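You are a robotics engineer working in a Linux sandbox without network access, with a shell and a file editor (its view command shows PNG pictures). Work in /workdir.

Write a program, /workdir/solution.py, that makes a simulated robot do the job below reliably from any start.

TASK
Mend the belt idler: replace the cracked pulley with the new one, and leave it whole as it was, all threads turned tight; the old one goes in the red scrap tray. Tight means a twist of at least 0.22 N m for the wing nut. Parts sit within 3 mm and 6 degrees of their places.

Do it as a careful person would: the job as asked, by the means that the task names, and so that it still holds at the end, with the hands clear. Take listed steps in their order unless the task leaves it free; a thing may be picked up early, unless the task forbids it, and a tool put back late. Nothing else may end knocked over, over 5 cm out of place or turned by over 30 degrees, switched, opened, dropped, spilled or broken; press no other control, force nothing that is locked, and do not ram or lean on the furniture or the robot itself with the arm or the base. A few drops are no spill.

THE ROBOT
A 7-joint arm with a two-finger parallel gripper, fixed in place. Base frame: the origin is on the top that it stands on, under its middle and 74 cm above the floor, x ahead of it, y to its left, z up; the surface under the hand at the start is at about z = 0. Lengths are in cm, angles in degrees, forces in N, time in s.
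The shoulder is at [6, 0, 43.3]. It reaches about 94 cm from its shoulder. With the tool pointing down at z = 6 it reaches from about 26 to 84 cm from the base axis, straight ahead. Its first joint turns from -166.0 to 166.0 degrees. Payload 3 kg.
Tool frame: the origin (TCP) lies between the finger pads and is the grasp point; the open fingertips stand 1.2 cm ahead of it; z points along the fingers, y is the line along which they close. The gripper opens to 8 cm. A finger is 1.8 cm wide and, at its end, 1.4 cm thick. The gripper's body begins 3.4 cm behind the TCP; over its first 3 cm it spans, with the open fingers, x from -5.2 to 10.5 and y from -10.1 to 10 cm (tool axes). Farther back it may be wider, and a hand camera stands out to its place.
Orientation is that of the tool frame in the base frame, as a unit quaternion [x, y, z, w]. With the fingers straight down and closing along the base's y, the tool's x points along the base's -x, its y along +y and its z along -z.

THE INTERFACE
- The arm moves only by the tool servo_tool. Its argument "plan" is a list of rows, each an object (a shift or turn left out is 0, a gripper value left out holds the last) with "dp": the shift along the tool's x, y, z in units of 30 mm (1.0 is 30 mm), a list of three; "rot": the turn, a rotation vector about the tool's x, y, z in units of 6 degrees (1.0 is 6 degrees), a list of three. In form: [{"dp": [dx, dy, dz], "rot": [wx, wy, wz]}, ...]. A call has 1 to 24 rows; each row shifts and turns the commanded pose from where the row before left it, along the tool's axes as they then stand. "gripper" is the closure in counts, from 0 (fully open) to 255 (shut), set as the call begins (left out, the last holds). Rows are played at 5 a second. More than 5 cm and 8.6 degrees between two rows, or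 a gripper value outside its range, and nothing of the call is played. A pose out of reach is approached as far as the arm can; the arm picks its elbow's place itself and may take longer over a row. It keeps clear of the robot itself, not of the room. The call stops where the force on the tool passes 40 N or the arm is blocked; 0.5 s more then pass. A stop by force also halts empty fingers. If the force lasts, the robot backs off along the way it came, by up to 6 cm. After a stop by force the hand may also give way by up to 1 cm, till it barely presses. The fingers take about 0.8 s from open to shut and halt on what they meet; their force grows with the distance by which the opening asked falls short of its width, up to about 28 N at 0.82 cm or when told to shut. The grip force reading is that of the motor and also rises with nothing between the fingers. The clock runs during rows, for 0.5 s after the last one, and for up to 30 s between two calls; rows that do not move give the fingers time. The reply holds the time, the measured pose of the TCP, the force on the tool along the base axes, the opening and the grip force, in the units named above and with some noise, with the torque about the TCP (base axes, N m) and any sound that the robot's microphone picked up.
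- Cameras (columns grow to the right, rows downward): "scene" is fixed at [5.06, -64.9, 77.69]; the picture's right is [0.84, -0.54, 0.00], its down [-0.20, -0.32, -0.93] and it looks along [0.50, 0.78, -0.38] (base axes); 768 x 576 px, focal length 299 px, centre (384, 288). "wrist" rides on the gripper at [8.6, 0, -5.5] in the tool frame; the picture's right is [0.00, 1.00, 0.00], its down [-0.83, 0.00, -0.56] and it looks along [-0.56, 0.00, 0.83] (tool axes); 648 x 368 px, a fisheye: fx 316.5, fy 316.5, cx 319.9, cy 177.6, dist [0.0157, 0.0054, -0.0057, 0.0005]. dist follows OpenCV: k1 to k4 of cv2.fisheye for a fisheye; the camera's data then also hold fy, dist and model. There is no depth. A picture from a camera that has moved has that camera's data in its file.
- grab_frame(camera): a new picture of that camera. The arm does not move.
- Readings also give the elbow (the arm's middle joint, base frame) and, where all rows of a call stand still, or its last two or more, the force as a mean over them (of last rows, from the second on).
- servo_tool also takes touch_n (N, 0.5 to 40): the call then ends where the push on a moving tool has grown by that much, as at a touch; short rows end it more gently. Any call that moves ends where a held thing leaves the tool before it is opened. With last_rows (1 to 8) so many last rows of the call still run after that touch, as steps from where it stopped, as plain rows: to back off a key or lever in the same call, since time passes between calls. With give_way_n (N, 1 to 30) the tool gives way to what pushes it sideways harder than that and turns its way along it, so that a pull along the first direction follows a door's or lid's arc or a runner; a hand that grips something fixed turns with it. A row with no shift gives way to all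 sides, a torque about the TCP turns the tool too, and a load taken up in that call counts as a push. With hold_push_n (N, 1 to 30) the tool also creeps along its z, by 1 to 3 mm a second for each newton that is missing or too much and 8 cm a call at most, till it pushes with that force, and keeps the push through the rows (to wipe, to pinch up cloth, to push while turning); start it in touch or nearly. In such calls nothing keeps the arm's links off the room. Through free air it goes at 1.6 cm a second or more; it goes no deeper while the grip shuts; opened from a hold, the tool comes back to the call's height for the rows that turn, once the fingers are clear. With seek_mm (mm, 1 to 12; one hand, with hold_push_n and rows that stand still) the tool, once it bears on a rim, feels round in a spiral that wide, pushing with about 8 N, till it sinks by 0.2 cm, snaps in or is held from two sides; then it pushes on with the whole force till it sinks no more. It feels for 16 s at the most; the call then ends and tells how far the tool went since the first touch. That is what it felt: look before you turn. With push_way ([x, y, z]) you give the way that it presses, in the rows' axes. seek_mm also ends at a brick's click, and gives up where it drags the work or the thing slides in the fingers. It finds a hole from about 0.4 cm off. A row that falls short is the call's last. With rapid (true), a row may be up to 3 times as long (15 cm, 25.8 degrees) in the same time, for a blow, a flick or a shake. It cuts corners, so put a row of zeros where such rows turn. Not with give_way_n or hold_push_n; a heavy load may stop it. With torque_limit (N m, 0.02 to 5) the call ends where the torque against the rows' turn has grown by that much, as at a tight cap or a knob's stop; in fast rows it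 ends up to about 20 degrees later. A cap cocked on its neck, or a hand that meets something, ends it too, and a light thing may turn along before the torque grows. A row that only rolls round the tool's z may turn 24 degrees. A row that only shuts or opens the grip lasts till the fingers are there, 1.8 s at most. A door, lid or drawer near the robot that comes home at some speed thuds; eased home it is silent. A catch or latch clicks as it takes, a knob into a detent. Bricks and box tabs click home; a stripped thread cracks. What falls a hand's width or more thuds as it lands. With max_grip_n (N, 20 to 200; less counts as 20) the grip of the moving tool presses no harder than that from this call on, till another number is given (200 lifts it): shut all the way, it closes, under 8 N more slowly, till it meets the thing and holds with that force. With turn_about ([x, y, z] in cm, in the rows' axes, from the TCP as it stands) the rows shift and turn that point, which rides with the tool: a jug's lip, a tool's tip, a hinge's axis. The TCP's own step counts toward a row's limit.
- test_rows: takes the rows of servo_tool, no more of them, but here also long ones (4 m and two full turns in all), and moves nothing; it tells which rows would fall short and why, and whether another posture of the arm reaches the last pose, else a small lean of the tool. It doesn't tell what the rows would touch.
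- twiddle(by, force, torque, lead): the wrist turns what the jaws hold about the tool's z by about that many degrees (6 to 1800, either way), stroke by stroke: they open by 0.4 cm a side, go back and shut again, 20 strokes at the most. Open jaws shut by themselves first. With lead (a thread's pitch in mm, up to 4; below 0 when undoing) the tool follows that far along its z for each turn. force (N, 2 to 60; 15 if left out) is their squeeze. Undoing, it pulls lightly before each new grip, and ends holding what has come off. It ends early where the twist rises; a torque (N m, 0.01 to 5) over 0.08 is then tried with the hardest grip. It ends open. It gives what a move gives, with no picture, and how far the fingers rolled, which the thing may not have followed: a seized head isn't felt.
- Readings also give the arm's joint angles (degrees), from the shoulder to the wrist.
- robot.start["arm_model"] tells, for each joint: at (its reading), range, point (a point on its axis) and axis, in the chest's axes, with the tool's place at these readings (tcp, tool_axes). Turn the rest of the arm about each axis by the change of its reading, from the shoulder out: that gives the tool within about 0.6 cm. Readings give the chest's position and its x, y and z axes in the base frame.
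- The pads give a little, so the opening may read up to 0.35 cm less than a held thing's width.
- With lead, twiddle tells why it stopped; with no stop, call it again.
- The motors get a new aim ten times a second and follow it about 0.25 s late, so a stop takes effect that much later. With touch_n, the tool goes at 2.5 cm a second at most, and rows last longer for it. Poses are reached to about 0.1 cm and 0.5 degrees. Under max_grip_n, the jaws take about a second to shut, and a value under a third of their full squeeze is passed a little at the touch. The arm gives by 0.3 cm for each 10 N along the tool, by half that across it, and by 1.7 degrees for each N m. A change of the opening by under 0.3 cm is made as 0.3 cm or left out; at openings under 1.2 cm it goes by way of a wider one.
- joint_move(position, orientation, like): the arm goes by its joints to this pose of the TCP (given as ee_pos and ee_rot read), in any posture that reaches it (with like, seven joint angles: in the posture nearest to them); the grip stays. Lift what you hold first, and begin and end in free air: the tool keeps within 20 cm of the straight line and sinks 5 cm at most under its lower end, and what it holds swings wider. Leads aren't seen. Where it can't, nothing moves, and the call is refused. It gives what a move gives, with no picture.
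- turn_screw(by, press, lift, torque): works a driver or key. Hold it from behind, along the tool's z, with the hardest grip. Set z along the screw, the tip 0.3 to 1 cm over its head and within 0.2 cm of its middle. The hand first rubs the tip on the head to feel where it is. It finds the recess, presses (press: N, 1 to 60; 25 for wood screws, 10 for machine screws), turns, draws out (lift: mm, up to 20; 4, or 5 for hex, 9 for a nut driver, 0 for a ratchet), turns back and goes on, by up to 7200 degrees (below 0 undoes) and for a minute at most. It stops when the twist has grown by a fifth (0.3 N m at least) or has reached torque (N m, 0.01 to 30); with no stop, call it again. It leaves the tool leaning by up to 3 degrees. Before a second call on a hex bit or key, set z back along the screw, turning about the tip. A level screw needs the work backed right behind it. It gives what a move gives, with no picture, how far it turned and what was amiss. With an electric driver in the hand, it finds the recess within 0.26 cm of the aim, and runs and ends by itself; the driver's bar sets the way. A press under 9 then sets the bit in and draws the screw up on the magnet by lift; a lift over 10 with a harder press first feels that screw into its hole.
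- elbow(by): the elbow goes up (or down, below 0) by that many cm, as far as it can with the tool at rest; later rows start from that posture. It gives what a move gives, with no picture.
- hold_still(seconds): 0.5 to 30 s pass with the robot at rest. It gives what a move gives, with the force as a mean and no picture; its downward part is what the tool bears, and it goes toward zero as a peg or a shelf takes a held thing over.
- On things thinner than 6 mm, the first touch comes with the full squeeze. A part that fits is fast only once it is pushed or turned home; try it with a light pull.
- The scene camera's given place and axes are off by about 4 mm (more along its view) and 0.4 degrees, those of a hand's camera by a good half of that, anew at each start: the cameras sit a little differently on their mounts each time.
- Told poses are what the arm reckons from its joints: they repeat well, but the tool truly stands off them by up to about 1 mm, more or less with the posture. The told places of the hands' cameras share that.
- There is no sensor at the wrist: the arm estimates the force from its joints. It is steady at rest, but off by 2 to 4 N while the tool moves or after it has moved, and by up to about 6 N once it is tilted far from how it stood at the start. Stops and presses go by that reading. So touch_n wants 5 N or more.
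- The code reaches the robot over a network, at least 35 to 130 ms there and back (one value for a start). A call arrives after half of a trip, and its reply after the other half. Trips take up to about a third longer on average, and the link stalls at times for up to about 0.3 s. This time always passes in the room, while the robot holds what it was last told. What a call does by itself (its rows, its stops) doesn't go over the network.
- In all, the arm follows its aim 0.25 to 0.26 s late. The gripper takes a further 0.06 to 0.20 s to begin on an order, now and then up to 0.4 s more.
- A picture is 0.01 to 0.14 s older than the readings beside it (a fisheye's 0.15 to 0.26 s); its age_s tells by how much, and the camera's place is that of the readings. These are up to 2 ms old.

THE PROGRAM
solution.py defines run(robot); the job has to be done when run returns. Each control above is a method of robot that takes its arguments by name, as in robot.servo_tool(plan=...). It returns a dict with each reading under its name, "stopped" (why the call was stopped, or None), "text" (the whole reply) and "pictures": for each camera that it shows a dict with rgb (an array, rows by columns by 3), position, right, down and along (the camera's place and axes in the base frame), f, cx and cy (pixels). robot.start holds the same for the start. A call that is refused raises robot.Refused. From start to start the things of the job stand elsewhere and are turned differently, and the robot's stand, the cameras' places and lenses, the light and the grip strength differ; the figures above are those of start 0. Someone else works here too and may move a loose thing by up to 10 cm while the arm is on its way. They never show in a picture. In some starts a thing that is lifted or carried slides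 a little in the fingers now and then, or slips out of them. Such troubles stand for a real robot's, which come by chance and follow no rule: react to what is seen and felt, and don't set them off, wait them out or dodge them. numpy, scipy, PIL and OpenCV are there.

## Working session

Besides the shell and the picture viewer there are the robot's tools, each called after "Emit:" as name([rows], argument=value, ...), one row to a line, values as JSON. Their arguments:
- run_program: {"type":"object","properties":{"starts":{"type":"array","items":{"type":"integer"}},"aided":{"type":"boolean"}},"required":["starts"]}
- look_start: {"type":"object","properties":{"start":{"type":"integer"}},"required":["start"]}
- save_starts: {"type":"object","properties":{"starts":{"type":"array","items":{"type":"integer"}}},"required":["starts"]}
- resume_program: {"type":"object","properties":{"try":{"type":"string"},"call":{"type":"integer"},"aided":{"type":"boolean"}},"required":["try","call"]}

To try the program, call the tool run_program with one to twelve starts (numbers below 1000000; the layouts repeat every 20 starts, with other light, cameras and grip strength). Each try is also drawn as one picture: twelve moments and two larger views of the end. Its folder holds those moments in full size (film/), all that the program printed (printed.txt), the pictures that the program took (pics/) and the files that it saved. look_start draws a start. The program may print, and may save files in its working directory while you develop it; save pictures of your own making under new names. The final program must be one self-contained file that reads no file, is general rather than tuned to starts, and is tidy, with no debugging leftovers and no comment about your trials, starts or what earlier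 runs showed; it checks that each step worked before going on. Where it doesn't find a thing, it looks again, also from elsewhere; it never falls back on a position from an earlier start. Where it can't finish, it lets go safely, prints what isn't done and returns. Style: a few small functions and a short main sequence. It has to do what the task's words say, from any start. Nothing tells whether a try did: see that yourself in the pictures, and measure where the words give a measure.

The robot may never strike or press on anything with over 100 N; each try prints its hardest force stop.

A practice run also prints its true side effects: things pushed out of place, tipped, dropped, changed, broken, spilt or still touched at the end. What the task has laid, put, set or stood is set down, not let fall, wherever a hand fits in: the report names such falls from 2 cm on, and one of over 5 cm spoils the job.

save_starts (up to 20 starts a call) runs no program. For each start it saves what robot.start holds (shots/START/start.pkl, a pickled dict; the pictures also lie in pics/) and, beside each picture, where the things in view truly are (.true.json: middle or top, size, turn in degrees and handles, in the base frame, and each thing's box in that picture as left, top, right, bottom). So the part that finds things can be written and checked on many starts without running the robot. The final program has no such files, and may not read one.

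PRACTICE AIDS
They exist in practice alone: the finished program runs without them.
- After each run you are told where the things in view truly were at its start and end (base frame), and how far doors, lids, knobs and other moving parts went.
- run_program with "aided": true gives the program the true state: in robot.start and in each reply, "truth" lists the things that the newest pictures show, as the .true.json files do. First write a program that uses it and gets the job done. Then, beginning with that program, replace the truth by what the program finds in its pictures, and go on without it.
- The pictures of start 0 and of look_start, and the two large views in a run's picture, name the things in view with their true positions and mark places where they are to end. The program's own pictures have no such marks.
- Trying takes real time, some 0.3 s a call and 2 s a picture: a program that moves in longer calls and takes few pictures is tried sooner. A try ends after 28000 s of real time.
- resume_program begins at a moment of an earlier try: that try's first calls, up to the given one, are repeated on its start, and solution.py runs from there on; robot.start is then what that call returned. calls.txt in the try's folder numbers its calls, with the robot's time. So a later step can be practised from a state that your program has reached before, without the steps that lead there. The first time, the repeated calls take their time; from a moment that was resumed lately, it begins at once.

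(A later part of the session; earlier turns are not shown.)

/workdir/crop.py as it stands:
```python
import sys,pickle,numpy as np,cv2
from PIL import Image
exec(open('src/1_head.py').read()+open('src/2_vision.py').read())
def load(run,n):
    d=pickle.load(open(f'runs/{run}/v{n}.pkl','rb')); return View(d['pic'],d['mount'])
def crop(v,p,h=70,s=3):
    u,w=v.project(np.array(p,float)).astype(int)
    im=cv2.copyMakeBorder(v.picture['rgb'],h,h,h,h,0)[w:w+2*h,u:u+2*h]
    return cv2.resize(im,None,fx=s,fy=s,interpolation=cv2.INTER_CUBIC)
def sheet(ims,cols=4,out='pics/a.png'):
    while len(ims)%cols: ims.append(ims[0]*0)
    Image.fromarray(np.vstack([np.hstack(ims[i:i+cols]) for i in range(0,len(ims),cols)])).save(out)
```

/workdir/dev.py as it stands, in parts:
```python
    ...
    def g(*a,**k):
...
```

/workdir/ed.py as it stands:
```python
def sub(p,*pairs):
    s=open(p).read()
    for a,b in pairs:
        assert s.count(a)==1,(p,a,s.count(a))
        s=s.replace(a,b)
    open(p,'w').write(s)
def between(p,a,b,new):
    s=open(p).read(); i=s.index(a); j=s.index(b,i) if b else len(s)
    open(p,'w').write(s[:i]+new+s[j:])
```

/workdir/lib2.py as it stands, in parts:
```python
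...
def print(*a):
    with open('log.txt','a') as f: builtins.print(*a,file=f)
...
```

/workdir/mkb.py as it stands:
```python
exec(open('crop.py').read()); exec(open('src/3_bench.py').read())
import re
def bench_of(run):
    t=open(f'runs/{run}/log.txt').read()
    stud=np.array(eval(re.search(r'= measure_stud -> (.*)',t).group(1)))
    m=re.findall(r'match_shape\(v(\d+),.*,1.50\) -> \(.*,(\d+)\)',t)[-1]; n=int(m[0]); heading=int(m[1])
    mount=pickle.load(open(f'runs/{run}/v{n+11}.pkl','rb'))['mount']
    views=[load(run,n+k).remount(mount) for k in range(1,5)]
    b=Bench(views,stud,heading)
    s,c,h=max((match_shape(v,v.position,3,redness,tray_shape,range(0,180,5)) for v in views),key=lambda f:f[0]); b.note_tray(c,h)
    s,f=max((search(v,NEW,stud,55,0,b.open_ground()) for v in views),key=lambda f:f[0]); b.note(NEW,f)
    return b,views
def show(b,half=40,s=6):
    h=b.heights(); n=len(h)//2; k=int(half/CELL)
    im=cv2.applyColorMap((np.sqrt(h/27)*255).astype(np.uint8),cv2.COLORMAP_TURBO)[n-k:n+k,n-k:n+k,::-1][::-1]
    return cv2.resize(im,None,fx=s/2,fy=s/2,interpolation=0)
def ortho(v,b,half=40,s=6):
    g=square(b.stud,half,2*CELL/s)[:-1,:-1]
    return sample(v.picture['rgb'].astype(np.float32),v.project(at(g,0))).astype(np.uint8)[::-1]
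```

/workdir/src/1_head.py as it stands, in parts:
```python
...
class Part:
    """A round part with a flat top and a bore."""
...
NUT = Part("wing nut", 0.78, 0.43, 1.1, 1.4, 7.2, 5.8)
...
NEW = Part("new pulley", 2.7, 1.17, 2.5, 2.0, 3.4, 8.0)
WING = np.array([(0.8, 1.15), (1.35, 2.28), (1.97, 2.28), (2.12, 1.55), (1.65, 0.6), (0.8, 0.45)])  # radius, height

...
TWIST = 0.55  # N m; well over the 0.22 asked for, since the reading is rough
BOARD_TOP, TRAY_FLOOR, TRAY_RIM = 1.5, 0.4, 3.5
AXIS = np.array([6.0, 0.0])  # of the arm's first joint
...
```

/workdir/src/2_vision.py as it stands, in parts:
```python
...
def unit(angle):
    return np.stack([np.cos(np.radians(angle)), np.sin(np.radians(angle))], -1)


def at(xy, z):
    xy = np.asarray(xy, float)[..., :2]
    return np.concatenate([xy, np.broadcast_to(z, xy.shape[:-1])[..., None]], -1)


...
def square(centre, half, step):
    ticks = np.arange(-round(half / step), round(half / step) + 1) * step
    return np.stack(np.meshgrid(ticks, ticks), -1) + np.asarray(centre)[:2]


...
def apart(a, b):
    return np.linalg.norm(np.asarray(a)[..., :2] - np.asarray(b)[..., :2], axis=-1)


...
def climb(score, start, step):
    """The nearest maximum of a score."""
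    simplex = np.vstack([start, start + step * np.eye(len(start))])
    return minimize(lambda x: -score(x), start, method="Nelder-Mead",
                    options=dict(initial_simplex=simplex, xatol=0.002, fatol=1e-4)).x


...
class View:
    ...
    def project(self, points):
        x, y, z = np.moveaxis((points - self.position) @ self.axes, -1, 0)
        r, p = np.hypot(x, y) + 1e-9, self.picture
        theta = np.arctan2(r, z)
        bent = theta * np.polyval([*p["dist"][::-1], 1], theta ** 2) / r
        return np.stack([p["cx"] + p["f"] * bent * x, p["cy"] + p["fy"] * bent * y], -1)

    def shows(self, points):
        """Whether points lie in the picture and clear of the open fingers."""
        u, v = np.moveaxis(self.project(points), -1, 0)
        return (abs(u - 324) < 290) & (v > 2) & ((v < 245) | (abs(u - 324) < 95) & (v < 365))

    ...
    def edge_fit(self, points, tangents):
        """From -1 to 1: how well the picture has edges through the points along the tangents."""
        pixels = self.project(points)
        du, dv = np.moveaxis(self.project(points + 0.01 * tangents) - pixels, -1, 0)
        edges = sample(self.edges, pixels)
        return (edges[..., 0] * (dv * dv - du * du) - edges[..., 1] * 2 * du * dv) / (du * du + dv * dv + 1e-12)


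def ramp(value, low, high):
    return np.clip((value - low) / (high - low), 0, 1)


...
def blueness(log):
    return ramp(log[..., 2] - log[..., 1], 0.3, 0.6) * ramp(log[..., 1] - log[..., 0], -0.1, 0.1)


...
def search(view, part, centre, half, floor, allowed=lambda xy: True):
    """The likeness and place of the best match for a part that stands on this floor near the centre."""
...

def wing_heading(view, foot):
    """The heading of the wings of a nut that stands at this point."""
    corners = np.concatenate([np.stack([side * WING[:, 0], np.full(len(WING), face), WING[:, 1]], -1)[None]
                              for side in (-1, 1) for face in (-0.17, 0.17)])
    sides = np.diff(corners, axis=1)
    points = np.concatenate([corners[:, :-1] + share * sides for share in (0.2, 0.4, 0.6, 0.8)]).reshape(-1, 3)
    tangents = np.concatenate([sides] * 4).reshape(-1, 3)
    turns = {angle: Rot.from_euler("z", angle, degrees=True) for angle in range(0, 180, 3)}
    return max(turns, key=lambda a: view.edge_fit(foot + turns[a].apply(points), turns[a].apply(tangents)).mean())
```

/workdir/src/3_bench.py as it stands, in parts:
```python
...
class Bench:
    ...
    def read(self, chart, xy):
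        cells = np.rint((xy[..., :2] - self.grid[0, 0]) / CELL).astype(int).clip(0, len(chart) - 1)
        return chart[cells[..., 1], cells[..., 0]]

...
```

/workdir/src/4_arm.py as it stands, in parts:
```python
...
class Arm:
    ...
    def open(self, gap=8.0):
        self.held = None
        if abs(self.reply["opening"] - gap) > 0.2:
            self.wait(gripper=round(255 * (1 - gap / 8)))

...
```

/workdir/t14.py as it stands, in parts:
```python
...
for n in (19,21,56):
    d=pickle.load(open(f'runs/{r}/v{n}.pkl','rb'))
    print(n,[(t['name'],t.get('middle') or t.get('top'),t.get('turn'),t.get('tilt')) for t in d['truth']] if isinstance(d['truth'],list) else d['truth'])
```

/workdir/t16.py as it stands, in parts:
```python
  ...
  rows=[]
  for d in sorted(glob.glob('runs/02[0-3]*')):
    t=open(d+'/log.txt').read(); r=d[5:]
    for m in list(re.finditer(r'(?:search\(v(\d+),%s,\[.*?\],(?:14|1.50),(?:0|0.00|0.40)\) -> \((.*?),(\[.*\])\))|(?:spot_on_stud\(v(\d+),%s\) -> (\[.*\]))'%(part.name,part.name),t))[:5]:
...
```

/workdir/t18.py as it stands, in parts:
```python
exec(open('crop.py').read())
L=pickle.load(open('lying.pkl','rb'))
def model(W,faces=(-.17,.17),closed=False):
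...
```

View /workdir/pics/a.png

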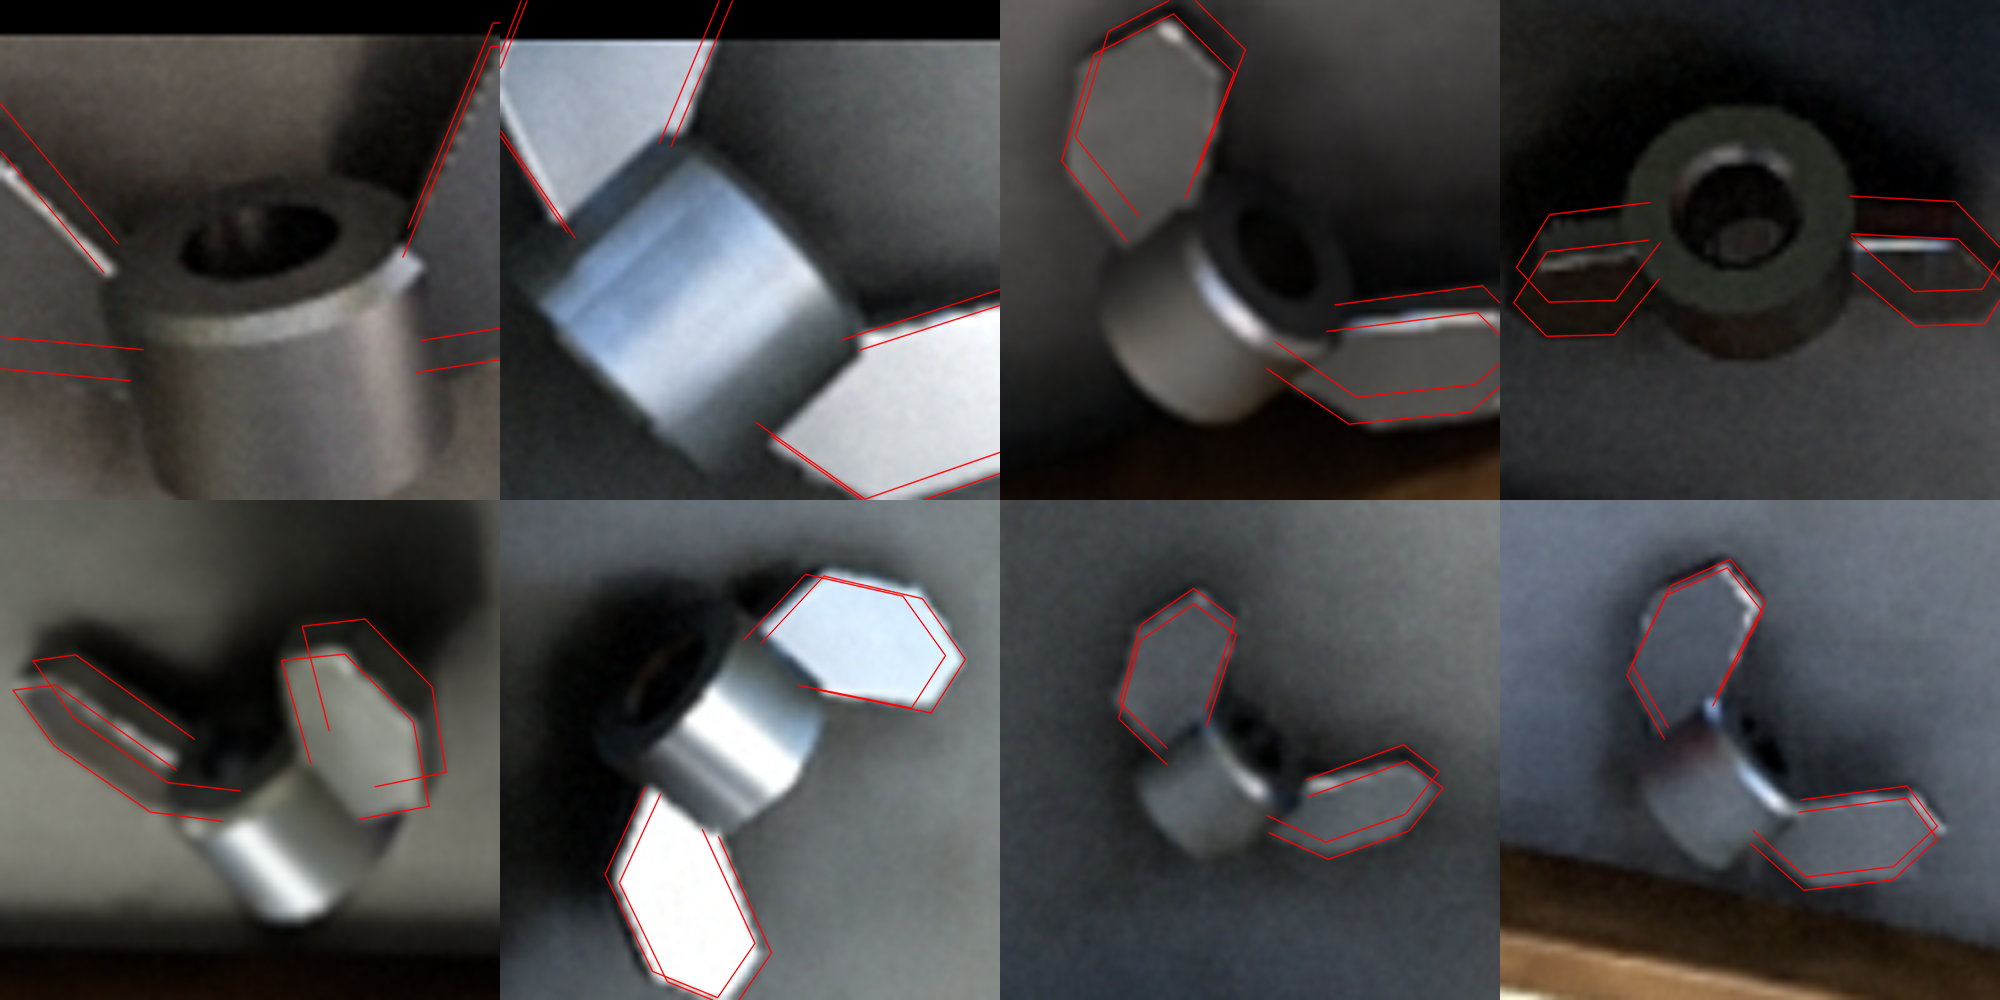

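```bash
cd /workdir && nproc && cat > t19.py <<'E'
exec(open('crop.py').read())
L=pickle.load(open('lying.pkl','rb'))
def model(W,face):
    corners=np.array([[(side*r,face,h-1.1) for r,h in W] for side in (-1,1)])
    sides=np.diff(corners,axis=1)
    pts=np.concatenate([corners[:,:-1]+s*sides for s in (.2,.4,.6,.8)]).reshape(-1,3)
    return pts,np.concatenate([sides]*4).reshape(-1,3),corners
def rot(h,t,r): return Rot.from_euler('ZYZ',[h,t,90+r],degrees=True)
def sc(v,x,W,face=.17):
    P,T,_=model(W,face); R=rot(x[3]*10,x[4]*10,x[5]*10); return v.edge_fit(x[:3]+R.apply(P),R.apply(T)).mean()
import collections
G=collections.defaultdict(list)
for x in L:
    if 14<x[5]<25 and x[6]<14: G[(x[0],x[3],tuple(x[2]))].append(x)
data=[]
for k,xs in G.items():
    for r,n,p,tilt,_,z,d in xs[::max(1,len(xs)//4)][:4]:
        v=load(r,n); best=(-1,); g=square(p,.5,.07).reshape(-1,2); P,T,_=model(WING,.17)
        for t,ro,zz in ([(90,17,.78),(90,-17,.78)] if tilt==90 else [(117,0,.7)]):
            for h in range(0,360,6):
                R=rot(h,t,ro); s=v.edge_fit(at(g,zz)[:,None]+R.apply(P),R.apply(T)).mean(1)
                best=max(best,(s.max(),(*g[s.argmax()],zz,h/10,t/10,ro/10)))
        data.append([v,np.array(best[1]),r,n]); 
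W=WING.copy()
for it in range(4):
    for d in data:
        x=d[1]; free=[0,1,3,4,5]
        def f(y):
            z=x.copy(); z[free]=y; return sc(d[0],z,W)-.02*((y[3:]-x[4:])**2).sum()
        x[free]=climb(f,x[free],.05)
    print(np.mean([sc(d[0],d[1],W) for d in data]))
    for i in range(6):
        def f(y):
            V=W.copy(); V[i]=y
            if i in (0,5): V[i,0]=.82
            return np.mean([sc(d[0],d[1],V) for d in data])-.03*((y-W[i])**2).sum()
        W[i]=climb(f,W[i],.05)
        if i in (0,5): W[i,0]=.82
    print(W.round(2).tolist())
for d in data: print(d[2],d[3],(d[1]*[1,1,1,10,10,10]).round(1),round(sc(d[0],d[1],W),2))
E
time python3 t19.py
```

```text
2
0.743061749868109
[[0.82, 1.37], [1.36, 2.27], [1.96, 2.29], [2.16, 1.5], [1.65, 0.6], [0.82, 0.39]]
0.7745295164427354
[[0.82, 1.37], [1.36, 2.27], [1.95, 2.3], [2.16, 1.49], [1.65, 0.61], [0.82, 0.39]]
0.7766724524854167
[[0.82, 1.38], [1.36, 2.27], [1.95, 2.3], [2.17, 1.49], [1.65, 0.61], [0.82, 0.39]]
0.7771333835524238
[[0.82, 1.38], [1.36, 2.27], [1.95, 2.3], [2.17, 1.49], [1.66, 0.61], [0.82, 0.39]]
023_start43 66 [ 31.   58.1   0.7 243.8 121.4  -4.3] 0.69
023_start46 16 [ 38.7  35.5   0.8 246.1  84.6 -20.1] 0.98
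023_start46 37 [ 38.8  35.6   0.8 241.1  94.8 -16.2] 0.91
023_start46 61 [ 38.7  35.5   0.8 244.2  90.8 -19.7] 0.97
023_start46 81 [ 38.7  35.6   0.8 246.4  88.1 -16.1] 0.77
023_start47 19 [ 56.9   6.4   0.8 335.9  93.2 -17.5] 0.71
023_start47 48 [ 56.9   6.4   0.8 335.1  93.3 -16.8] 0.76
023_start47 72 [ 56.9   6.5   0.8 333.9  93.5 -17.3] 0.67
023_start47 97 [ 57.    6.4   0.8 335.1  91.4 -16.9] 0.75
023_start47 120 [ 56.9   6.4   0.8 337.2  87.7 -17.5] 0.71
023_start47 138 [ 56.9   6.4   0.8 336.   89.7 -17.6] 0.7
023_start47 157 [ 56.9   6.4   0.8 336.1  92.  -16.9] 0.74
023_start47 176 [ 56.9   6.5   0.8 334.9  93.9 -17.1] 0.71
023_start51 25 [ 44.5  27.3   0.8 332.2  89.1 -14.6] 0.73
023_start51 61 [ 44.5  27.2   0.8 334.5  85.5 -15.9] 0.94
023_start51 69 [ 44.5  27.2   0.8 332.7  88.7 -15.6] 0.73
023_start51 80 [ 44.5  27.3   0.8 333.   88.9 -15.5] 0.71
023_start52 15 [ 54.9   7.1   0.8 232.   91.7 -17.8] 0.82
023_start52 34 [ 54.9   7.1   0.8 233.6  90.7 -17.4] 0.57
023_start52 65 [ 54.9   7.1   0.8 231.9  92.  -16.5] 0.72
023_start52 95 [ 54.9   7.2   0.8 232.1  91.6 -16. ] 0.75
023_start69 14 [ 24.3  42.1   0.8 106.6  86.8 -15.3] 0.8
023_start79 18 [ 12.2  43.9   0.7 124.3 111.7  -0.4] 0.96
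023_start79 20 [ 12.1  42.6   0.8 129.5  92.5  15. ] 0.89
real	0m7.524s
user	0m7.576s
sys	0m0.144s
```

```bash
cd /workdir && cp -r src src_v2 && python3 - <<'E'
from ed import *
sub('src/1_head.py',
('''WING = np.array([(0.8, 1.15), (1.35, 2.28), (1.97, 2.28), (2.12, 1.55), (1.65, 0.6), (0.8, 0.45)])  # radius, height''',
'''FALLEN = Part("fallen wing nut", 2.1, 0, 1.6, 1.5, 0, 6.5)
WING = np.array([(0.82, 1.38), (1.36, 2.27), (1.95, 2.3), (2.17, 1.49), (1.66, 0.61), (0.82, 0.39)])  # radius, height
RESTS = ((90, 17), (90, -17), (117, 0))  # tilt and roll of a nut that has fallen over'''),
('BOARD_TOP, TRAY_FLOOR, TRAY_RIM = 1.5,','BOARD_TOP, TRAY_FLOOR, TRAY_RIM = 1.8,'))
sub('src/2_vision.py',
('ramp(log[..., 2] - log[..., 1], 0.3, 0.6) * ramp(log[..., 1] - log[..., 0], -0.1, 0.1)','ramp(log[..., 2] - log[..., 0], 0.15, 0.4) * ramp(log[..., 1] - log[..., 0], -0.1, 0.1)'))
between('src/2_vision.py','def wing_heading',None,'''def wing_outline(heading, tilt=0, roll=0, faces=(-1, 1)):
    """Points on the edges of the nut's wings, from the top of its hub, and the tangents there."""
    turn = Rot.from_euler("ZYZ", [heading, tilt, 90 + roll], degrees=True)
    corners = np.array([turn.apply([(side * radius, 0.17 * face, height - NUT.height) for radius, height in WING])
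                        for side in (-1, 1) for face in faces])
    sides = np.diff(corners, axis=1)
    points = [corners[:, :-1] + share * sides for share in (0.2, 0.4, 0.6, 0.8)]
    return np.reshape(points, (-1, 3)), np.reshape([sides] * 4, (-1, 3))


def wings(view, foot):
    """How well the picture has the wings of a nut that stands at this point, and their heading."""
    outlines = {heading: wing_outline(heading - 90) for heading in range(0, 180, 3)}
    return max((view.edge_fit(foot + (0, 0, NUT.height) + points, tangents).mean(), heading)
               for heading, (points, tangents) in outlines.items())


def search_fallen(view, centre, half, floor, allowed=lambda xy: True):
    """The likeness and place of the best match for a nut on its side, and the heading from its hub to its wings."""
    sight = at(centre, floor + NUT.radius) - view.position
    step = np.linalg.norm(sight) / view.picture["f"]
    grid, reach = at(square(centre, half, step), floor + NUT.radius), int(4 / step)
    fits = [np.float32(view.edge_fit(grid, at(unit(angle), 0)) * view.shows(grid)) for angle in (0, 45)]
    best, mask = (0, None, None), allowed(grid)
    for heading in range(0, 360, 8):
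        for rest in RESTS:
            points, tangents = (v[:, :2] - v[:, 2:] * sight[:2] / sight[2] for v in wing_outline(heading, *rest, [1]))
            weights = unit(2 * np.degrees(np.arctan2(tangents[:, 1], tangents[:, 0]))) / len(points)
            kernel = np.zeros((2 * reach + 1, 2 * reach + 1, 2))
            np.add.at(kernel, tuple(np.rint(reach + points / step).astype(int).T[::-1]), weights)
            scores = mask * sum(cv2.filter2D(fit, -1, kernel[..., i]) for i, fit in enumerate(fits))
            peak = np.unravel_index(scores.argmax(), scores.shape)
            best = max(best, (scores[peak], at(grid[peak], floor), heading), key=lambda found: found[0])
    return best
''')
E
cat > t20.py <<'E'
exec(open('mkb.py').read())
import time,collections
L=pickle.load(open('lying.pkl','rb'))
G=collections.defaultdict(list)
for x in L:
    if x[5]>35 and x[6]<22: G[(x[0],x[3],tuple(x[2]),'hi')].append(x)
    if 14<x[5]<25 and x[6]<14: G[(x[0],x[3],tuple(x[2]),'lo')].append(x)
for k,xs in G.items():
    for r,n,p,tilt,_,z,d in xs[:4]:
        v=load(r,n); t=time.time()
        if k[3]=='hi': s,f,h=search_fallen(v,v.position,25,0); s2=search_fallen(v,v.position,25,0,lambda xy:apart(xy,p)>3)
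        else: s,f,h=search_fallen(v,p+(1,1,0),3,0); s2=search_fallen(v,p+(1,1,0),12,0,lambda xy:apart(xy,p)>3)
        print(r,n,k[3],tilt,'d %.0f'%d,'score %.2f err %.2f'%(s,apart(f,p)),h,'other %.2f'%s2[0],s2[1].round(1),'%.1fs'%(time.time()-t))
E
python3 t20.py
```

```text
023_start43 37 hi 120 d 12 score 0.81 err 0.12 248 other 0.54 [22.2 45.7  0. ] 4.3s
023_start43 39 hi 120 d 11 score 0.81 err 0.17 248 other 0.57 [11.4 71.5  0. ] 4.2s
023_start43 41 hi 120 d 12 score 0.79 err 0.03 248 other 0.54 [11.4 73.9  0. ] 4.3s
023_start43 67 hi 120 d 7 score 0.82 err 0.10 248 other 0.51 [13.7 41.7  0. ] 4.2s
023_start43 66 lo 120 d 8 score 0.53 err 0.25 248 other 0.46 [29.5 53.7  0. ] 2.1s
023_start46 16 lo 90 d 10 score 0.68 err 0.21 240 other 0.56 [35.9 39.2  0. ] 2.7s
023_start46 17 lo 90 d 9 score 0.80 err 0.13 248 other 0.53 [32.9 43.8  0. ] 1.9s
023_start46 21 lo 90 d 11 score 0.40 err 3.63 136 other 0.50 [36.2 39.9  0. ] 1.8s
023_start46 22 lo 90 d 9 score 0.63 err 0.11 248 other 0.52 [38.9 46.5  0. ] 2.0s
023_start46 18 hi 90 d 9 score 0.79 err 0.17 248 other 0.59 [12.6 46.6  0. ] 4.0s
023_start46 20 hi 90 d 9 score 0.80 err 0.25 248 other 0.53 [15.  60.3  0. ] 4.4s
023_start46 24 hi 90 d 8 score 0.82 err 0.22 248 other 0.57 [35.6 44.4  0. ] 4.3s
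023_start46 27 hi 90 d 8 score 0.81 err 0.22 248 other 0.58 [26.8 41.   0. ] 4.5s
023_start47 19 lo 90 d 10 score 0.63 err 0.25 336 other 0.51 [58.3 17.2  0. ] 1.7s
023_start47 23 lo 90 d 12 score 0.60 err 0.19 336 other 0.56 [56.5  2.1  0. ] 1.5s
023_start47 25 lo 90 d 13 score 0.60 err 0.21 336 other 0.57 [56.2 19.3  0. ] 1.6s
023_start47 34 lo 90 d 12 score 0.62 err 0.19 336 other 0.56 [56.5  2.2  0. ] 1.4s
023_start47 20 hi 90 d 4 score 0.83 err 0.16 336 other 0.76 [74.  -7.4  0. ] 4.1s
023_start47 24 hi 90 d 4 score 0.82 err 0.21 336 other 0.77 [73.9 -7.2  0. ] 4.1s
023_start47 26 hi 90 d 15 score 0.76 err 0.14 336 other 0.64 [56.6  3.4  0. ] 3.9s
023_start47 29 hi 90 d 15 score 0.77 err 0.05 336 other 0.58 [56.7  3.4  0. ] 3.8s
023_start47 120 lo 90 d 10 score 0.66 err 0.32 336 other 0.54 [47.4 10.4  0. ] 1.5s
023_start47 122 lo 90 d 10 score 0.64 err 0.27 336 other 0.52 [53.9  3.6  0. ] 1.5s
023_start47 124 lo 90 d 10 score 0.62 err 0.33 336 other 0.53 [53.9  3.8  0. ] 1.5s
023_start47 126 lo 90 d 10 score 0.62 err 0.26 336 other 0.54 [49.3 10.8  0. ] 1.6s
023_start47 121 hi 90 d 4 score 0.83 err 0.20 336 other 0.75 [74.3 -7.5  0. ] 4.0s
023_start47 123 hi 90 d 2 score 0.84 err 0.13 336 other 0.62 [49.6  9.3  0. ] 4.0s
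023_start47 125 hi 90 d 4 score 0.86 err 0.36 336 other 0.76 [74.2 -7.5  0. ] 4.1s
023_start47 131 hi 90 d 20 score 0.72 err 0.26 344 other 0.57 [41.2 46.7  0. ] 4.0s
023_start51 18 hi 90 d 13 score 0.81 err 35.41 128 other 0.81 [18.6 51.3  0. ] 4.1s
023_start51 19 hi 90 d 13 score 0.80 err 35.51 128 other 0.80 [18.8 51.7  0. ] 4.1s
023_start51 20 hi 90 d 13 score 0.79 err 35.60 128 other 0.79 [18.8 51.9  0. ] 4.1s
023_start51 22 hi 90 d 14 score 0.74 err 35.87 128 other 0.74 [18.4 51.8  0. ] 4.1s
023_start51 25 lo 90 d 5 score 0.51 err 0.16 328 other 0.55 [36.1 32.4  0. ] 2.2s
023_start51 51 lo 90 d 11 score 0.55 err 1.13 328 other 0.50 [37.1 39.6  0. ] 2.0s
023_start51 61 lo 90 d 8 score 0.77 err 0.10 336 other 0.48 [36.2 33.5  0. ] 1.6s
023_start51 63 lo 90 d 13 score 0.54 err 1.20 328 other 0.45 [35.7 34.1  0. ] 1.6s
023_start52 15 lo 90 d 9 score 0.58 err 0.08 232 other 0.57 [56.9 15.7  0. ] 2.3s
023_start52 17 lo 90 d 5 score 0.48 err 0.09 224 other 0.48 [55.6 12.3  0. ] 2.6s
023_start52 18 lo 90 d 10 score 0.43 err 1.13 240 other 0.54 [64.4 18.9  0. ] 2.0s
023_start52 19 lo 90 d 4 score 0.73 err 0.07 232 other 0.47 [53.3 11.9  0. ] 2.1s
023_start52 21 hi 90 d 5 score 0.57 err 1.27 56 other 0.55 [43.8 15.1  0. ] 4.3s
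023_start52 25 hi 90 d 7 score 0.77 err 0.18 232 other 0.51 [58.8 17.4  0. ] 4.3s
023_start52 28 hi 90 d 7 score 0.76 err 0.25 232 other 0.55 [86.4  5.7  0. ] 4.3s
023_start52 43 hi 90 d 5 score 0.55 err 0.19 232 other 0.49 [43.1 33.7  0. ] 4.1s
023_start69 14 lo 90 d 11 score 0.62 err 0.13 104 other 0.52 [28.  38.6  0. ] 1.9s
023_start79 15 hi 120 d 7 score 0.71 err 0.18 128 other 0.60 [-4.3 61.9  0. ] 4.1s
023_start79 18 lo 120 d 5 score 0.81 err 0.15 128 other 0.48 [22.3 46.5  0. ] 2.0s
023_start79 20 lo 90 d 8 score 0.70 err 0.15 128 other 0.52 [22.6 46.3  0. ] 1.9s
```

```bash
cd /workdir && cat > t21.py <<'E'
exec(open('mkb.py').read())
import time,collections
def fine(v,f,h):
    def fit(x,rest):
        P,T=wing_outline(10*x[2],*rest,[1]); return v.edge_fit(at(x,f[2]+.75)+P,T)
    c=[(fit(x,r).mean(),x,r) for r in RESTS for x in [climb(lambda x:fit(x,r).mean(),np.r_[f[:2],h/10],.15)]]
    s,x,r=max(c,key=lambda k:k[0]); e=np.sort(fit(x,r).reshape(4,-1).mean(0))
    return s,e[:5].mean(),e[:3].mean(),x,r
L=pickle.load(open('lying.pkl','rb'))
G=collections.defaultdict(list)
for x in L:
    if x[5]>35 and x[6]<22: G[(x[0],x[3],tuple(x[2]),'hi')].append(x)
    if 14<x[5]<25 and x[6]<14: G[(x[0],x[3],tuple(x[2]),'lo')].append(x)
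for k,xs in G.items():
    for r,n,p,tilt,_,z,d in xs[::max(1,len(xs)//3)][:3]:
        v=load(r,n); t=time.time()
        s,f,h=search_fallen(v,p+(1,1,0),3,0); s2,f2,h2=search_fallen(v,p+(1,1,0),10,0,lambda xy:apart(xy,p)>3)
        a=fine(v,f,h); b=fine(v,f2,h2)
        print(r,n,k[3],tilt,'d %2.0f'%d,'%.2f | %.2f %.2f %.2f err %.2f'%(s,*a[:3],apart(a[3],p)),round(a[3][2]*10),a[4],'  other %.2f | %.2f %.2f %.2f'%(s2,*b[:3]))
E
python3 t21.py
```

```text
023_start43 37 hi 120 d 12 0.76 | 0.87 0.78 0.72 err 0.10 248 (117, 0)   other 0.47 | 0.49 0.16 -0.11
023_start43 41 hi 120 d 12 0.76 | 0.85 0.76 0.71 err 0.08 248 (117, 0)   other 0.47 | 0.48 0.13 -0.16
023_start43 69 hi 120 d  7 0.83 | 0.91 0.85 0.82 err 0.07 248 (117, 0)   other 0.45 | 0.50 0.20 0.07
023_start43 66 lo 120 d  8 0.53 | 0.62 0.37 0.31 err 0.16 247 (117, 0)   other 0.46 | 0.48 0.16 0.06
023_start46 16 lo 90 d 10 0.68 | 0.97 0.95 0.94 err 0.10 244 (90, -17)   other 0.56 | 0.58 0.44 0.36
023_start46 43 lo 90 d  5 0.78 | 0.96 0.95 0.95 err 0.10 244 (90, -17)   other 0.48 | 0.53 0.32 0.24
023_start46 77 lo 90 d  3 0.52 | 0.63 0.28 -0.12 err 0.12 243 (90, -17)   other 0.47 | 0.46 0.24 0.16
023_start46 18 hi 90 d  9 0.82 | 0.86 0.77 0.70 err 0.26 246 (90, -17)   other 0.49 | 0.46 0.17 -0.08
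023_start46 54 hi 90 d 17 0.76 | 0.89 0.83 0.80 err 0.17 243 (90, -17)   other 0.53 | 0.60 0.40 0.20
023_start46 84 hi 90 d 21 0.62 | 0.82 0.72 0.66 err 0.16 245 (90, -17)   other 0.55 | 0.64 0.43 0.21
023_start47 19 lo 90 d 10 0.63 | 0.71 0.46 0.24 err 0.16 336 (90, -17)   other 0.48 | 0.39 0.06 -0.22
023_start47 53 lo 90 d 12 0.66 | 0.75 0.56 0.43 err 0.19 336 (90, -17)   other 0.55 | 0.50 0.20 0.00
023_start47 83 lo 90 d 12 0.71 | 0.76 0.60 0.45 err 0.16 336 (90, -17)   other 0.55 | 0.48 0.20 -0.02
023_start47 20 hi 90 d  4 0.76 | 0.82 0.73 0.69 err 0.19 338 (90, 17)   other 0.48 | 0.49 0.20 0.10
023_start47 58 hi 90 d 10 0.58 | 0.73 0.57 0.47 err 0.25 337 (90, -17)   other 0.69 | 0.72 0.57 0.53
023_start47 86 hi 90 d 14 0.76 | 0.80 0.67 0.61 err 0.22 338 (90, -17)   other 0.53 | 0.67 0.50 0.38
023_start47 120 lo 90 d 10 0.66 | 0.72 0.47 0.21 err 0.25 336 (90, -17)   other 0.52 | 0.44 0.12 -0.07
023_start47 146 lo 90 d 10 0.62 | 0.69 0.44 0.19 err 0.23 336 (90, -17)   other 0.52 | 0.47 0.20 0.05
023_start47 176 lo 90 d 10 0.60 | 0.69 0.44 0.20 err 0.22 336 (90, -17)   other 0.50 | 0.43 0.09 -0.12
023_start47 121 hi 90 d  4 0.73 | 0.85 0.79 0.75 err 0.28 340 (90, 17)   other 0.48 | 0.48 0.23 0.13
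023_start47 147 hi 90 d 10 0.66 | 0.81 0.71 0.65 err 0.39 337 (90, -17)   other 0.49 | 0.50 0.26 0.13
023_start47 171 hi 90 d 14 0.79 | 0.82 0.69 0.63 err 0.31 338 (90, -17)   other 0.50 | 0.52 0.25 0.10
023_start51 18 hi 90 d 13 0.53 | 0.33 0.04 -0.02 err 1.81 -2 (90, -17)   other 0.53 | 0.40 0.02 -0.28
023_start51 48 hi 90 d 18 0.60 | 0.68 0.45 0.29 err 0.15 334 (90, -17)   other 0.42 | 0.48 0.27 0.19
023_start51 75 hi 90 d 10 0.55 | 0.34 -0.02 -0.04 err 1.95 248 (117, 0)   other 0.40 | 0.42 0.14 0.02
023_start51 25 lo 90 d  5 0.51 | 0.70 0.56 0.48 err 0.10 333 (90, -17)   other 0.47 | 0.40 0.16 0.03
023_start51 61 lo 90 d  8 0.77 | 0.93 0.90 0.88 err 0.05 333 (90, -17)   other 0.44 | 0.53 0.33 0.21
023_start51 69 lo 90 d  9 0.50 | 0.70 0.50 0.36 err 0.05 333 (90, -17)   other 0.47 | 0.55 0.29 0.08
023_start52 15 lo 90 d  9 0.58 | 0.81 0.73 0.68 err 0.09 233 (90, -17)   other 0.57 | 0.59 0.36 0.23
023_start52 39 lo 90 d 11 0.56 | 0.57 0.40 0.29 err 1.21 234 (90, -17)   other 0.53 | 0.49 0.27 0.12
023_start52 90 lo 90 d  5 0.72 | 0.90 0.86 0.84 err 0.06 232 (90, -17)   other 0.50 | 0.49 0.22 0.11
023_start52 21 hi 90 d  5 0.58 | 0.61 0.44 0.35 err 0.16 232 (90, -17)   other 0.50 | 0.46 0.19 0.03
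023_start52 71 hi 90 d  6 0.62 | 0.64 0.50 0.44 err 0.18 232 (90, -17)   other 0.48 | 0.49 0.10 -0.16
023_start52 104 hi 90 d 16 0.39 | 0.46 0.21 0.07 err 1.09 324 (90, -17)   other 0.52 | 0.58 0.38 0.19
023_start69 14 lo 90 d 11 0.62 | 0.82 0.75 0.70 err 0.08 104 (90, -17)   other 0.52 | 0.59 0.46 0.38
023_start79 15 hi 120 d  7 0.78 | 0.83 0.74 0.69 err 0.19 125 (117, 0)   other 0.47 | 0.47 0.18 0.07
023_start79 18 lo 120 d  5 0.81 | 0.96 0.95 0.94 err 0.08 124 (117, 0)   other 0.46 | 0.39 0.19 0.13
023_start79 20 lo 90 d  8 0.70 | 0.87 0.82 0.79 err 0.12 128 (90, 17)   other 0.49 | 0.52 0.24 -0.04
```

```bash
cd /workdir && cat > t22.py <<'E'
exec(open('crop.py').read())
import re,glob,os
def truth(r,n):
    D=pickle.load(open(f'runs/{r}/v{n}.pkl','rb'))
    return [t for t in D['truth'] or [] if t['name']=='wing nut']
def w1(view,foot):
    best=[]
    for h in range(0,180,3):
        P,T=wing_outline(h-90); best.append(view.edge_fit(foot+(0,0,1.1)+P,T).reshape(4,2,2,5))
    best=np.array(best); m=best.mean((1,2,3,4)); k=m.argmax(); e=best[k].mean(0)
    return m[k], e.max(1).mean(), e.mean((1,2)).min(), k*3
pos=[];neg=[];hi=[]
for d in sorted(glob.glob('runs/02[0-3]*')):
    t=open(d+'/log.txt').read(); r=d[5:]; seen=set()
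    for m in re.finditer(r'search\(v(\d+),wing nut,\[.*?\],(14|1.50|45),(0|0.00|1.50)\) -> \((.*?),(\[.*\])\)',t):
        n=int(m[1]); s=float(m[4]); p=np.array(eval(m[5]))
        if s<0.45: continue
        key=(tuple(p.round(0)),m[2])
        if key in seen: continue
        seen.add(key)
        if r.startswith('023'):
            tr=truth(r,n); ok=bool(tr) and tr[0].get('tilt',0)<20 and apart(tr[0]['centre'],p)<2.5
            if ok and abs(tr[0]['centre'][2]-1.15-p[2])>.5: continue
        else:
            if m[3]=='1.50': continue
            ok=True
        v=load(r,n); (hi if m[2]=='45' else pos if ok else neg).append((*w1(v,p),s,r,n,p.round(1),ok))
for name,L in (('pos',pos),('neg',neg),('hi',hi)):
    L.sort(key=lambda x:x[0],reverse=name!='pos'); print(name,len(L))
    for x in L[:14]: print('  %.2f %.2f %.2f %3d like %.2f'%x[:5],*x[5:])
E
python3 t22.py
```

```text
pos 66
  0.13 0.33 -0.02 159 like 0.86 020_start27 14 [40.6 21.9  0. ] True
  0.16 0.46 0.12 144 like 0.76 022_start44 14 [64.1 23.4  0. ] True
  0.16 0.25 0.15  78 like 0.67 023_start43 16 [31.9 58.4  0. ] True
  0.17 0.51 0.08 144 like 0.82 021_start33 14 [69.1 27.5  0. ] True
  0.17 0.47 0.04 129 like 0.90 020_start23 14 [29.4 42.   0. ] True
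  0.17 0.43 0.11 144 like 0.83 020_start26 14 [44.8 35.2  0. ] True
  0.18 0.51 0.09 144 like 0.78 021_start33 27 [69.1 27.5  0. ] True
  0.21 0.42 0.09 129 like 0.68 021_start31 14 [44.3 28.6  0. ] True
  0.21 0.49 0.08  99 like 0.93 020_start42 14 [ 60.8 -23.    0. ] True
  0.22 0.64 0.13  54 like 0.91 022_start62 14 [ 44.4 -24.4   0. ] True
  0.22 0.49 0.18 141 like 0.96 020_start25 14 [63.9 20.   0. ] True
  0.22 0.43 0.08  84 like 0.87 022_start55 14 [54.8  8.6  0. ] True
  0.24 0.48 0.10 144 like 0.73 020_start24 14 [63.9 23.6  0. ] True
  0.24 0.47 0.19  96 like 0.78 020_start28 14 [58.  14.1  0. ] True
neg 100
  0.34 0.45 0.24 144 like 0.46 023_start51 93 [36.3 37.5  0. ] False
  0.28 0.37 -0.02  90 like 0.61 023_start51 49 [42.7 26.2  0. ] False
  0.25 0.38 0.03  99 like 0.59 023_start51 49 [41.2 25.9  1.5] False
  0.25 0.43 0.12 177 like 0.54 023_start52 63 [52.8 12.6  0. ] False
  0.24 0.42 0.22  21 like 0.50 023_start52 101 [53.2 12.4  0. ] False
  0.24 0.46 0.12  63 like 0.48 023_start43 66 [22.9 47.7  0. ] False
  0.24 0.42 0.07  30 like 0.45 023_start43 51 [21.6 46.   1.5] False
  0.22 0.31 0.13  54 like 0.46 023_start46 101 [37.6 38.   1.5] False
  0.21 0.29 -0.04 168 like 0.48 023_start46 35 [38.5 35.   0. ] False
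  0.21 0.38 0.20  45 like 0.53 023_start46 16 [36.4 38.8  1.5] False
  0.21 0.28 -0.03  87 like 0.59 023_start51 78 [42.6 26.5  0. ] False
  0.20 0.36 0.01  30 like 0.52 023_start51 51 [35.9 31.1  1.5] False
  0.20 0.28 0.01  93 like 0.45 023_start51 72 [41.7 27.1  1.5] False
  0.20 0.29 0.01  93 like 0.52 023_start51 59 [40.7 26.6  1.5] False
hi 57
  0.49 0.69 0.18  48 like 0.57 023_start46 118 [71.6 24.   0. ] False
  0.44 0.68 0.30  21 like 0.57 023_start51 73 [28.8 33.6  0. ] False
  0.40 0.57 0.34 150 like 0.57 023_start52 43 [48.9 18.2  0. ] False
  0.37 0.67 0.27  21 like 0.57 023_start43 37 [14.8 47.4  0. ] False
  0.36 0.56 0.20 138 like 0.50 023_start51 87 [ 8.8 50.3  0. ] False
  0.32 0.59 0.25  15 like 0.66 023_start51 56 [28.8 33.3  0. ] False
  0.31 0.44 0.23  69 like 0.50 023_start51 54 [37.  33.3  0. ] False
  0.29 0.39 0.01  27 like 0.54 023_start46 48 [28.8 40.3  0. ] False
  0.29 0.52 0.26  63 like 0.47 023_start46 47 [37.  40.4  0. ] False
  0.27 0.47 0.21  15 like 0.60 023_start43 52 [14.5 47.2  0. ] False
  0.26 0.34 0.01 144 like 0.77 023_start52 54 [11.9 52.6  0. ] False
  0.26 0.46 0.17  45 like 0.62 023_start46 58 [29.7 40.1  0. ] False
  0.26 0.35 0.02 150 like 0.66 023_start52 56 [23.5 34.5  0. ] False
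  0.25 0.41 0.03  93 like 0.63 023_start46 86 [17.8 84.2  0. ] False
```

```bash
cd /workdir && cat > t23.py <<'E'
exec(open('crop.py').read())
import re
ims=[]
for r,n in [('020_start27',14),('022_start44',14),('023_start43',16),('021_start33',14),('020_start23',14),('020_start26',14),('021_start31',14),('020_start42',14)]:
    t=open(f'runs/{r}/log.txt').read()
    p=np.array(eval(re.search(r'search\(v%d,wing nut,.*,0\) -> \(.*?,(\[.*\])\)'%n,t)[1])); v=load(r,n)
    s,h=wings(v,p); top=p+(0,0,1.1); im=crop(v,top,50,4).copy(); u=v.project(top).astype(int)
    P,T=wing_outline(h-90)
    for q in ((v.project(top+P)-u+50.5)*4).astype(int): cv2.circle(im,tuple(q.tolist()),1,(255,0,0),-1)
    ims.append(im)
sheet(ims,4)
E
python3 t23.py
```

```text
(no output)
```

View /workdir/pics/a.png

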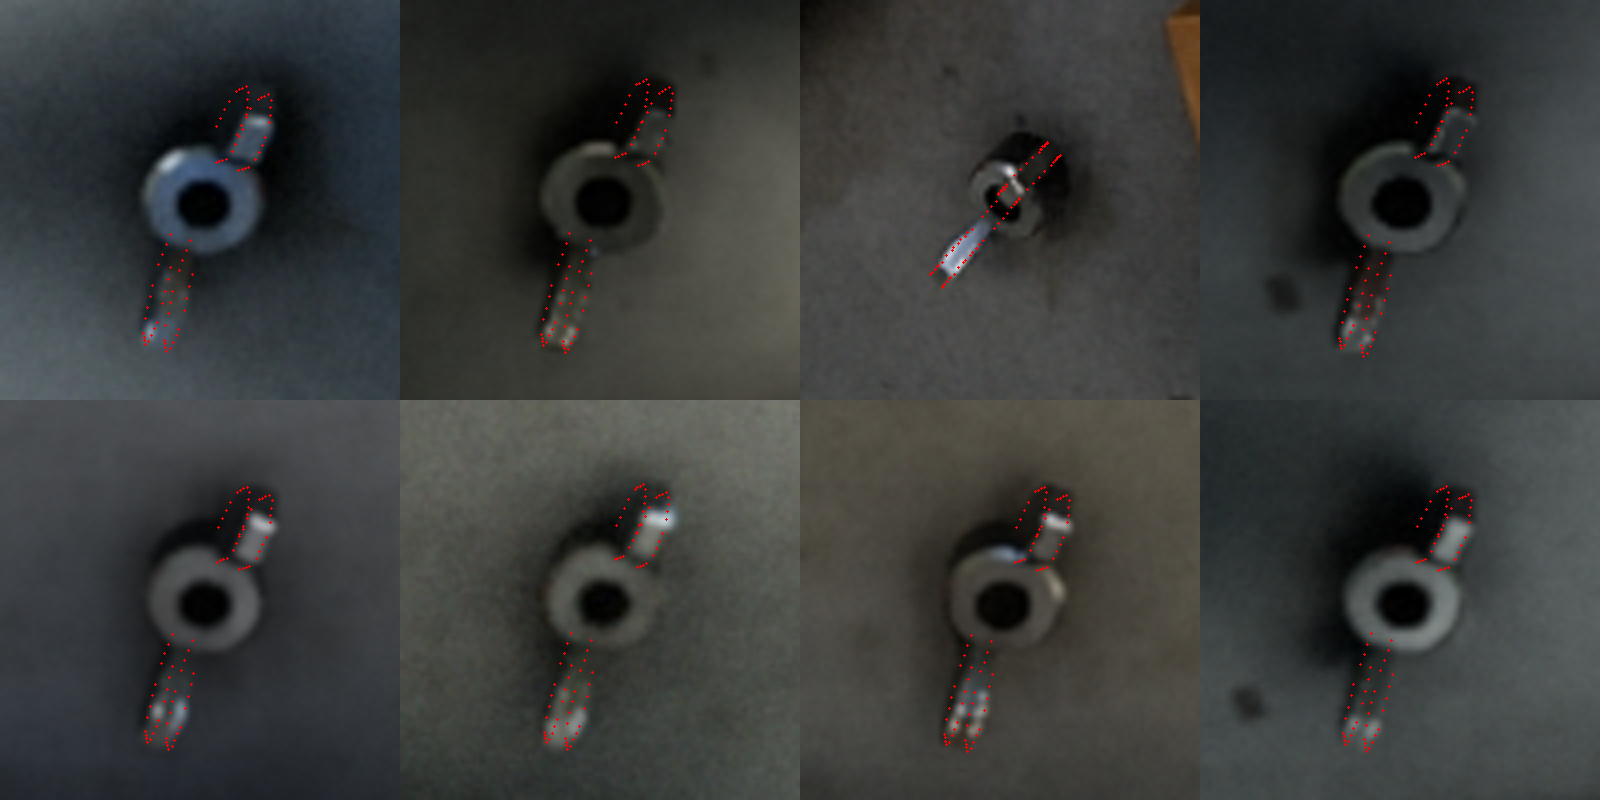

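```bash
cd /workdir && cat >> t22.py <<'E'
print('-----')
for name,L in (('pos',pos),('neg',neg),('hi',hi)):
    L.sort(key=lambda x:x[4],reverse=name!='pos'); print(name,len(L))
    for x in L[:12]: print('  %.2f %.2f %.2f %3d like %.2f'%x[:5],*x[5:])
E
python3 t22.py | sed -n '/-----/,$p'; for p in 'wing nut' collar 'new pulley' 'cracked pulley'; do echo $p; for h in 14 1.50; do cat runs/02[0-2]*/log.txt | grep -P "search\(v\d+,$p,\[.*?\],$h,0(.00)?\)" | grep -oP '> \(\K[0-9.]+' | sort -n | head -12 | tr '\n' ' '; echo; done; done
```

```text
-----
pos 66
  0.28 0.50 0.08  99 like 0.62 020_start42 88 [ 60.8 -23.    0. ] True
  0.31 0.49 0.31 129 like 0.62 021_start31 30 [44.3 28.6  0. ] True
  0.35 0.54 0.24 141 like 0.63 023_start45 32 [60.6 20.6  0. ] True
  0.26 0.47 0.14 114 like 0.64 020_start30 30 [56.6  8.9  0. ] True
  0.27 0.44 0.21 141 like 0.66 020_start26 30 [44.7 35.2  0. ] True
  0.16 0.25 0.15  78 like 0.67 023_start43 16 [31.9 58.4  0. ] True
  0.27 0.41 0.19  81 like 0.67 023_start43 35 [32.  58.6  0. ] True
  0.21 0.42 0.09 129 like 0.68 021_start31 14 [44.3 28.6  0. ] True
  0.33 0.51 0.12  96 like 0.68 021_start38 30 [59.6 13.6  0. ] True
  0.41 0.54 0.30 141 like 0.68 020_start24 32 [63.9 23.6  0. ] True
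  0.26 0.40 0.25   3 like 0.69 022_start59 40 [14.  45.6  0. ] True
  0.32 0.47 0.21 141 like 0.70 021_start33 28 [69.1 27.5  0. ] True
neg 100
  -0.05 0.01 -0.14  84 like 0.76 023_start46 21 [37.4 21.9  1.5] False
  -0.07 0.00 -0.08   0 like 0.71 023_start47 21 [62.1 29.6  0. ] False
  -0.05 -0.01 -0.08  24 like 0.70 023_start47 21 [62.1 28.9  1.5] False
  -0.04 0.05 -0.09   0 like 0.69 023_start53 17 [57.3  9.7  1.5] False
  -0.06 0.00 -0.07  72 like 0.69 023_start79 16 [26.8 66.1  0. ] False
  -0.06 -0.01 -0.09 111 like 0.66 023_start79 16 [27.6 66.1  1.5] False
  -0.07 0.00 -0.09  15 like 0.66 023_start53 17 [56.8 10.4  0. ] False
  0.17 0.30 0.17  18 like 0.64 023_start52 113 [48.6 20.   0. ] False
  0.10 0.24 -0.06  21 like 0.64 023_start43 14 [19.8 45.5  0. ] False
  -0.02 0.05 -0.06  27 like 0.62 023_start51 23 [40.4  9.1  1.5] False
  -0.27 -0.15 -0.31  87 like 0.62 023_start51 14 [36.8 37.1  0. ] False
  0.28 0.37 -0.02  90 like 0.61 023_start51 49 [42.7 26.2  0. ] False
hi 57
  -0.17 -0.08 -0.19   6 like 0.97 023_start47 20 [62.1 29.7  0. ] False
  -0.18 -0.12 -0.21 174 like 0.97 023_start46 18 [37.3 21.1  0. ] False
  -0.23 -0.18 -0.25 156 like 0.97 023_start53 16 [57.3  9.6  0. ] False
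  -0.18 -0.10 -0.20 159 like 0.95 023_start79 15 [27.5 66.8  0. ] False
  -0.14 -0.09 -0.14   0 like 0.93 023_start51 22 [40.2  8.9  0. ] False
  -0.16 -0.13 -0.17 156 like 0.90 023_start52 21 [49.  -2.9  0. ] False
  0.26 0.34 0.01 144 like 0.77 023_start52 54 [11.9 52.6  0. ] False
  0.19 0.31 0.17 177 like 0.74 023_start52 132 [74.3 42.9  0. ] False
  0.19 0.27 -0.20 141 like 0.73 023_start52 81 [12.3 52.4  0. ] False
  0.14 0.34 -0.20 159 like 0.71 023_start51 18 [ 7.7 49.6  0. ] False
  0.22 0.32 0.03 141 like 0.69 023_start52 120 [21.9 39.4  0. ] False
  0.16 0.31 0.13  66 like 0.68 023_start43 43 [16.5 43.5  0. ] False
wing nut
0.68 0.73 0.74 0.74 0.75 0.76 0.76 0.76 0.77 0.78 0.78 0.78 
0.62 0.62 0.64 0.66 0.68 0.68 0.69 0.70 0.70 0.71 0.71 0.72 
collar
0.23 0.29 0.29 0.29 0.31 0.32 0.33 0.33 0.33 0.34 0.34 0.34 
0.01 0.02 0.02 0.02 0.85 0.86 0.87 0.88 0.88 0.88 0.89 0.89 
new pulley
0.56 0.64 0.79 0.80 0.86 0.87 0.87 0.88 0.89 0.89 0.90 0.91 
0.08 0.08 0.10 0.81 0.85 0.89 0.92 0.94 0.94 0.95 0.95 0.95 
cracked pulley
0.78 0.79 0.80 0.82 0.82 0.83 0.83 0.83 0.84 0.84 0.84 0.84 
0.81 
```

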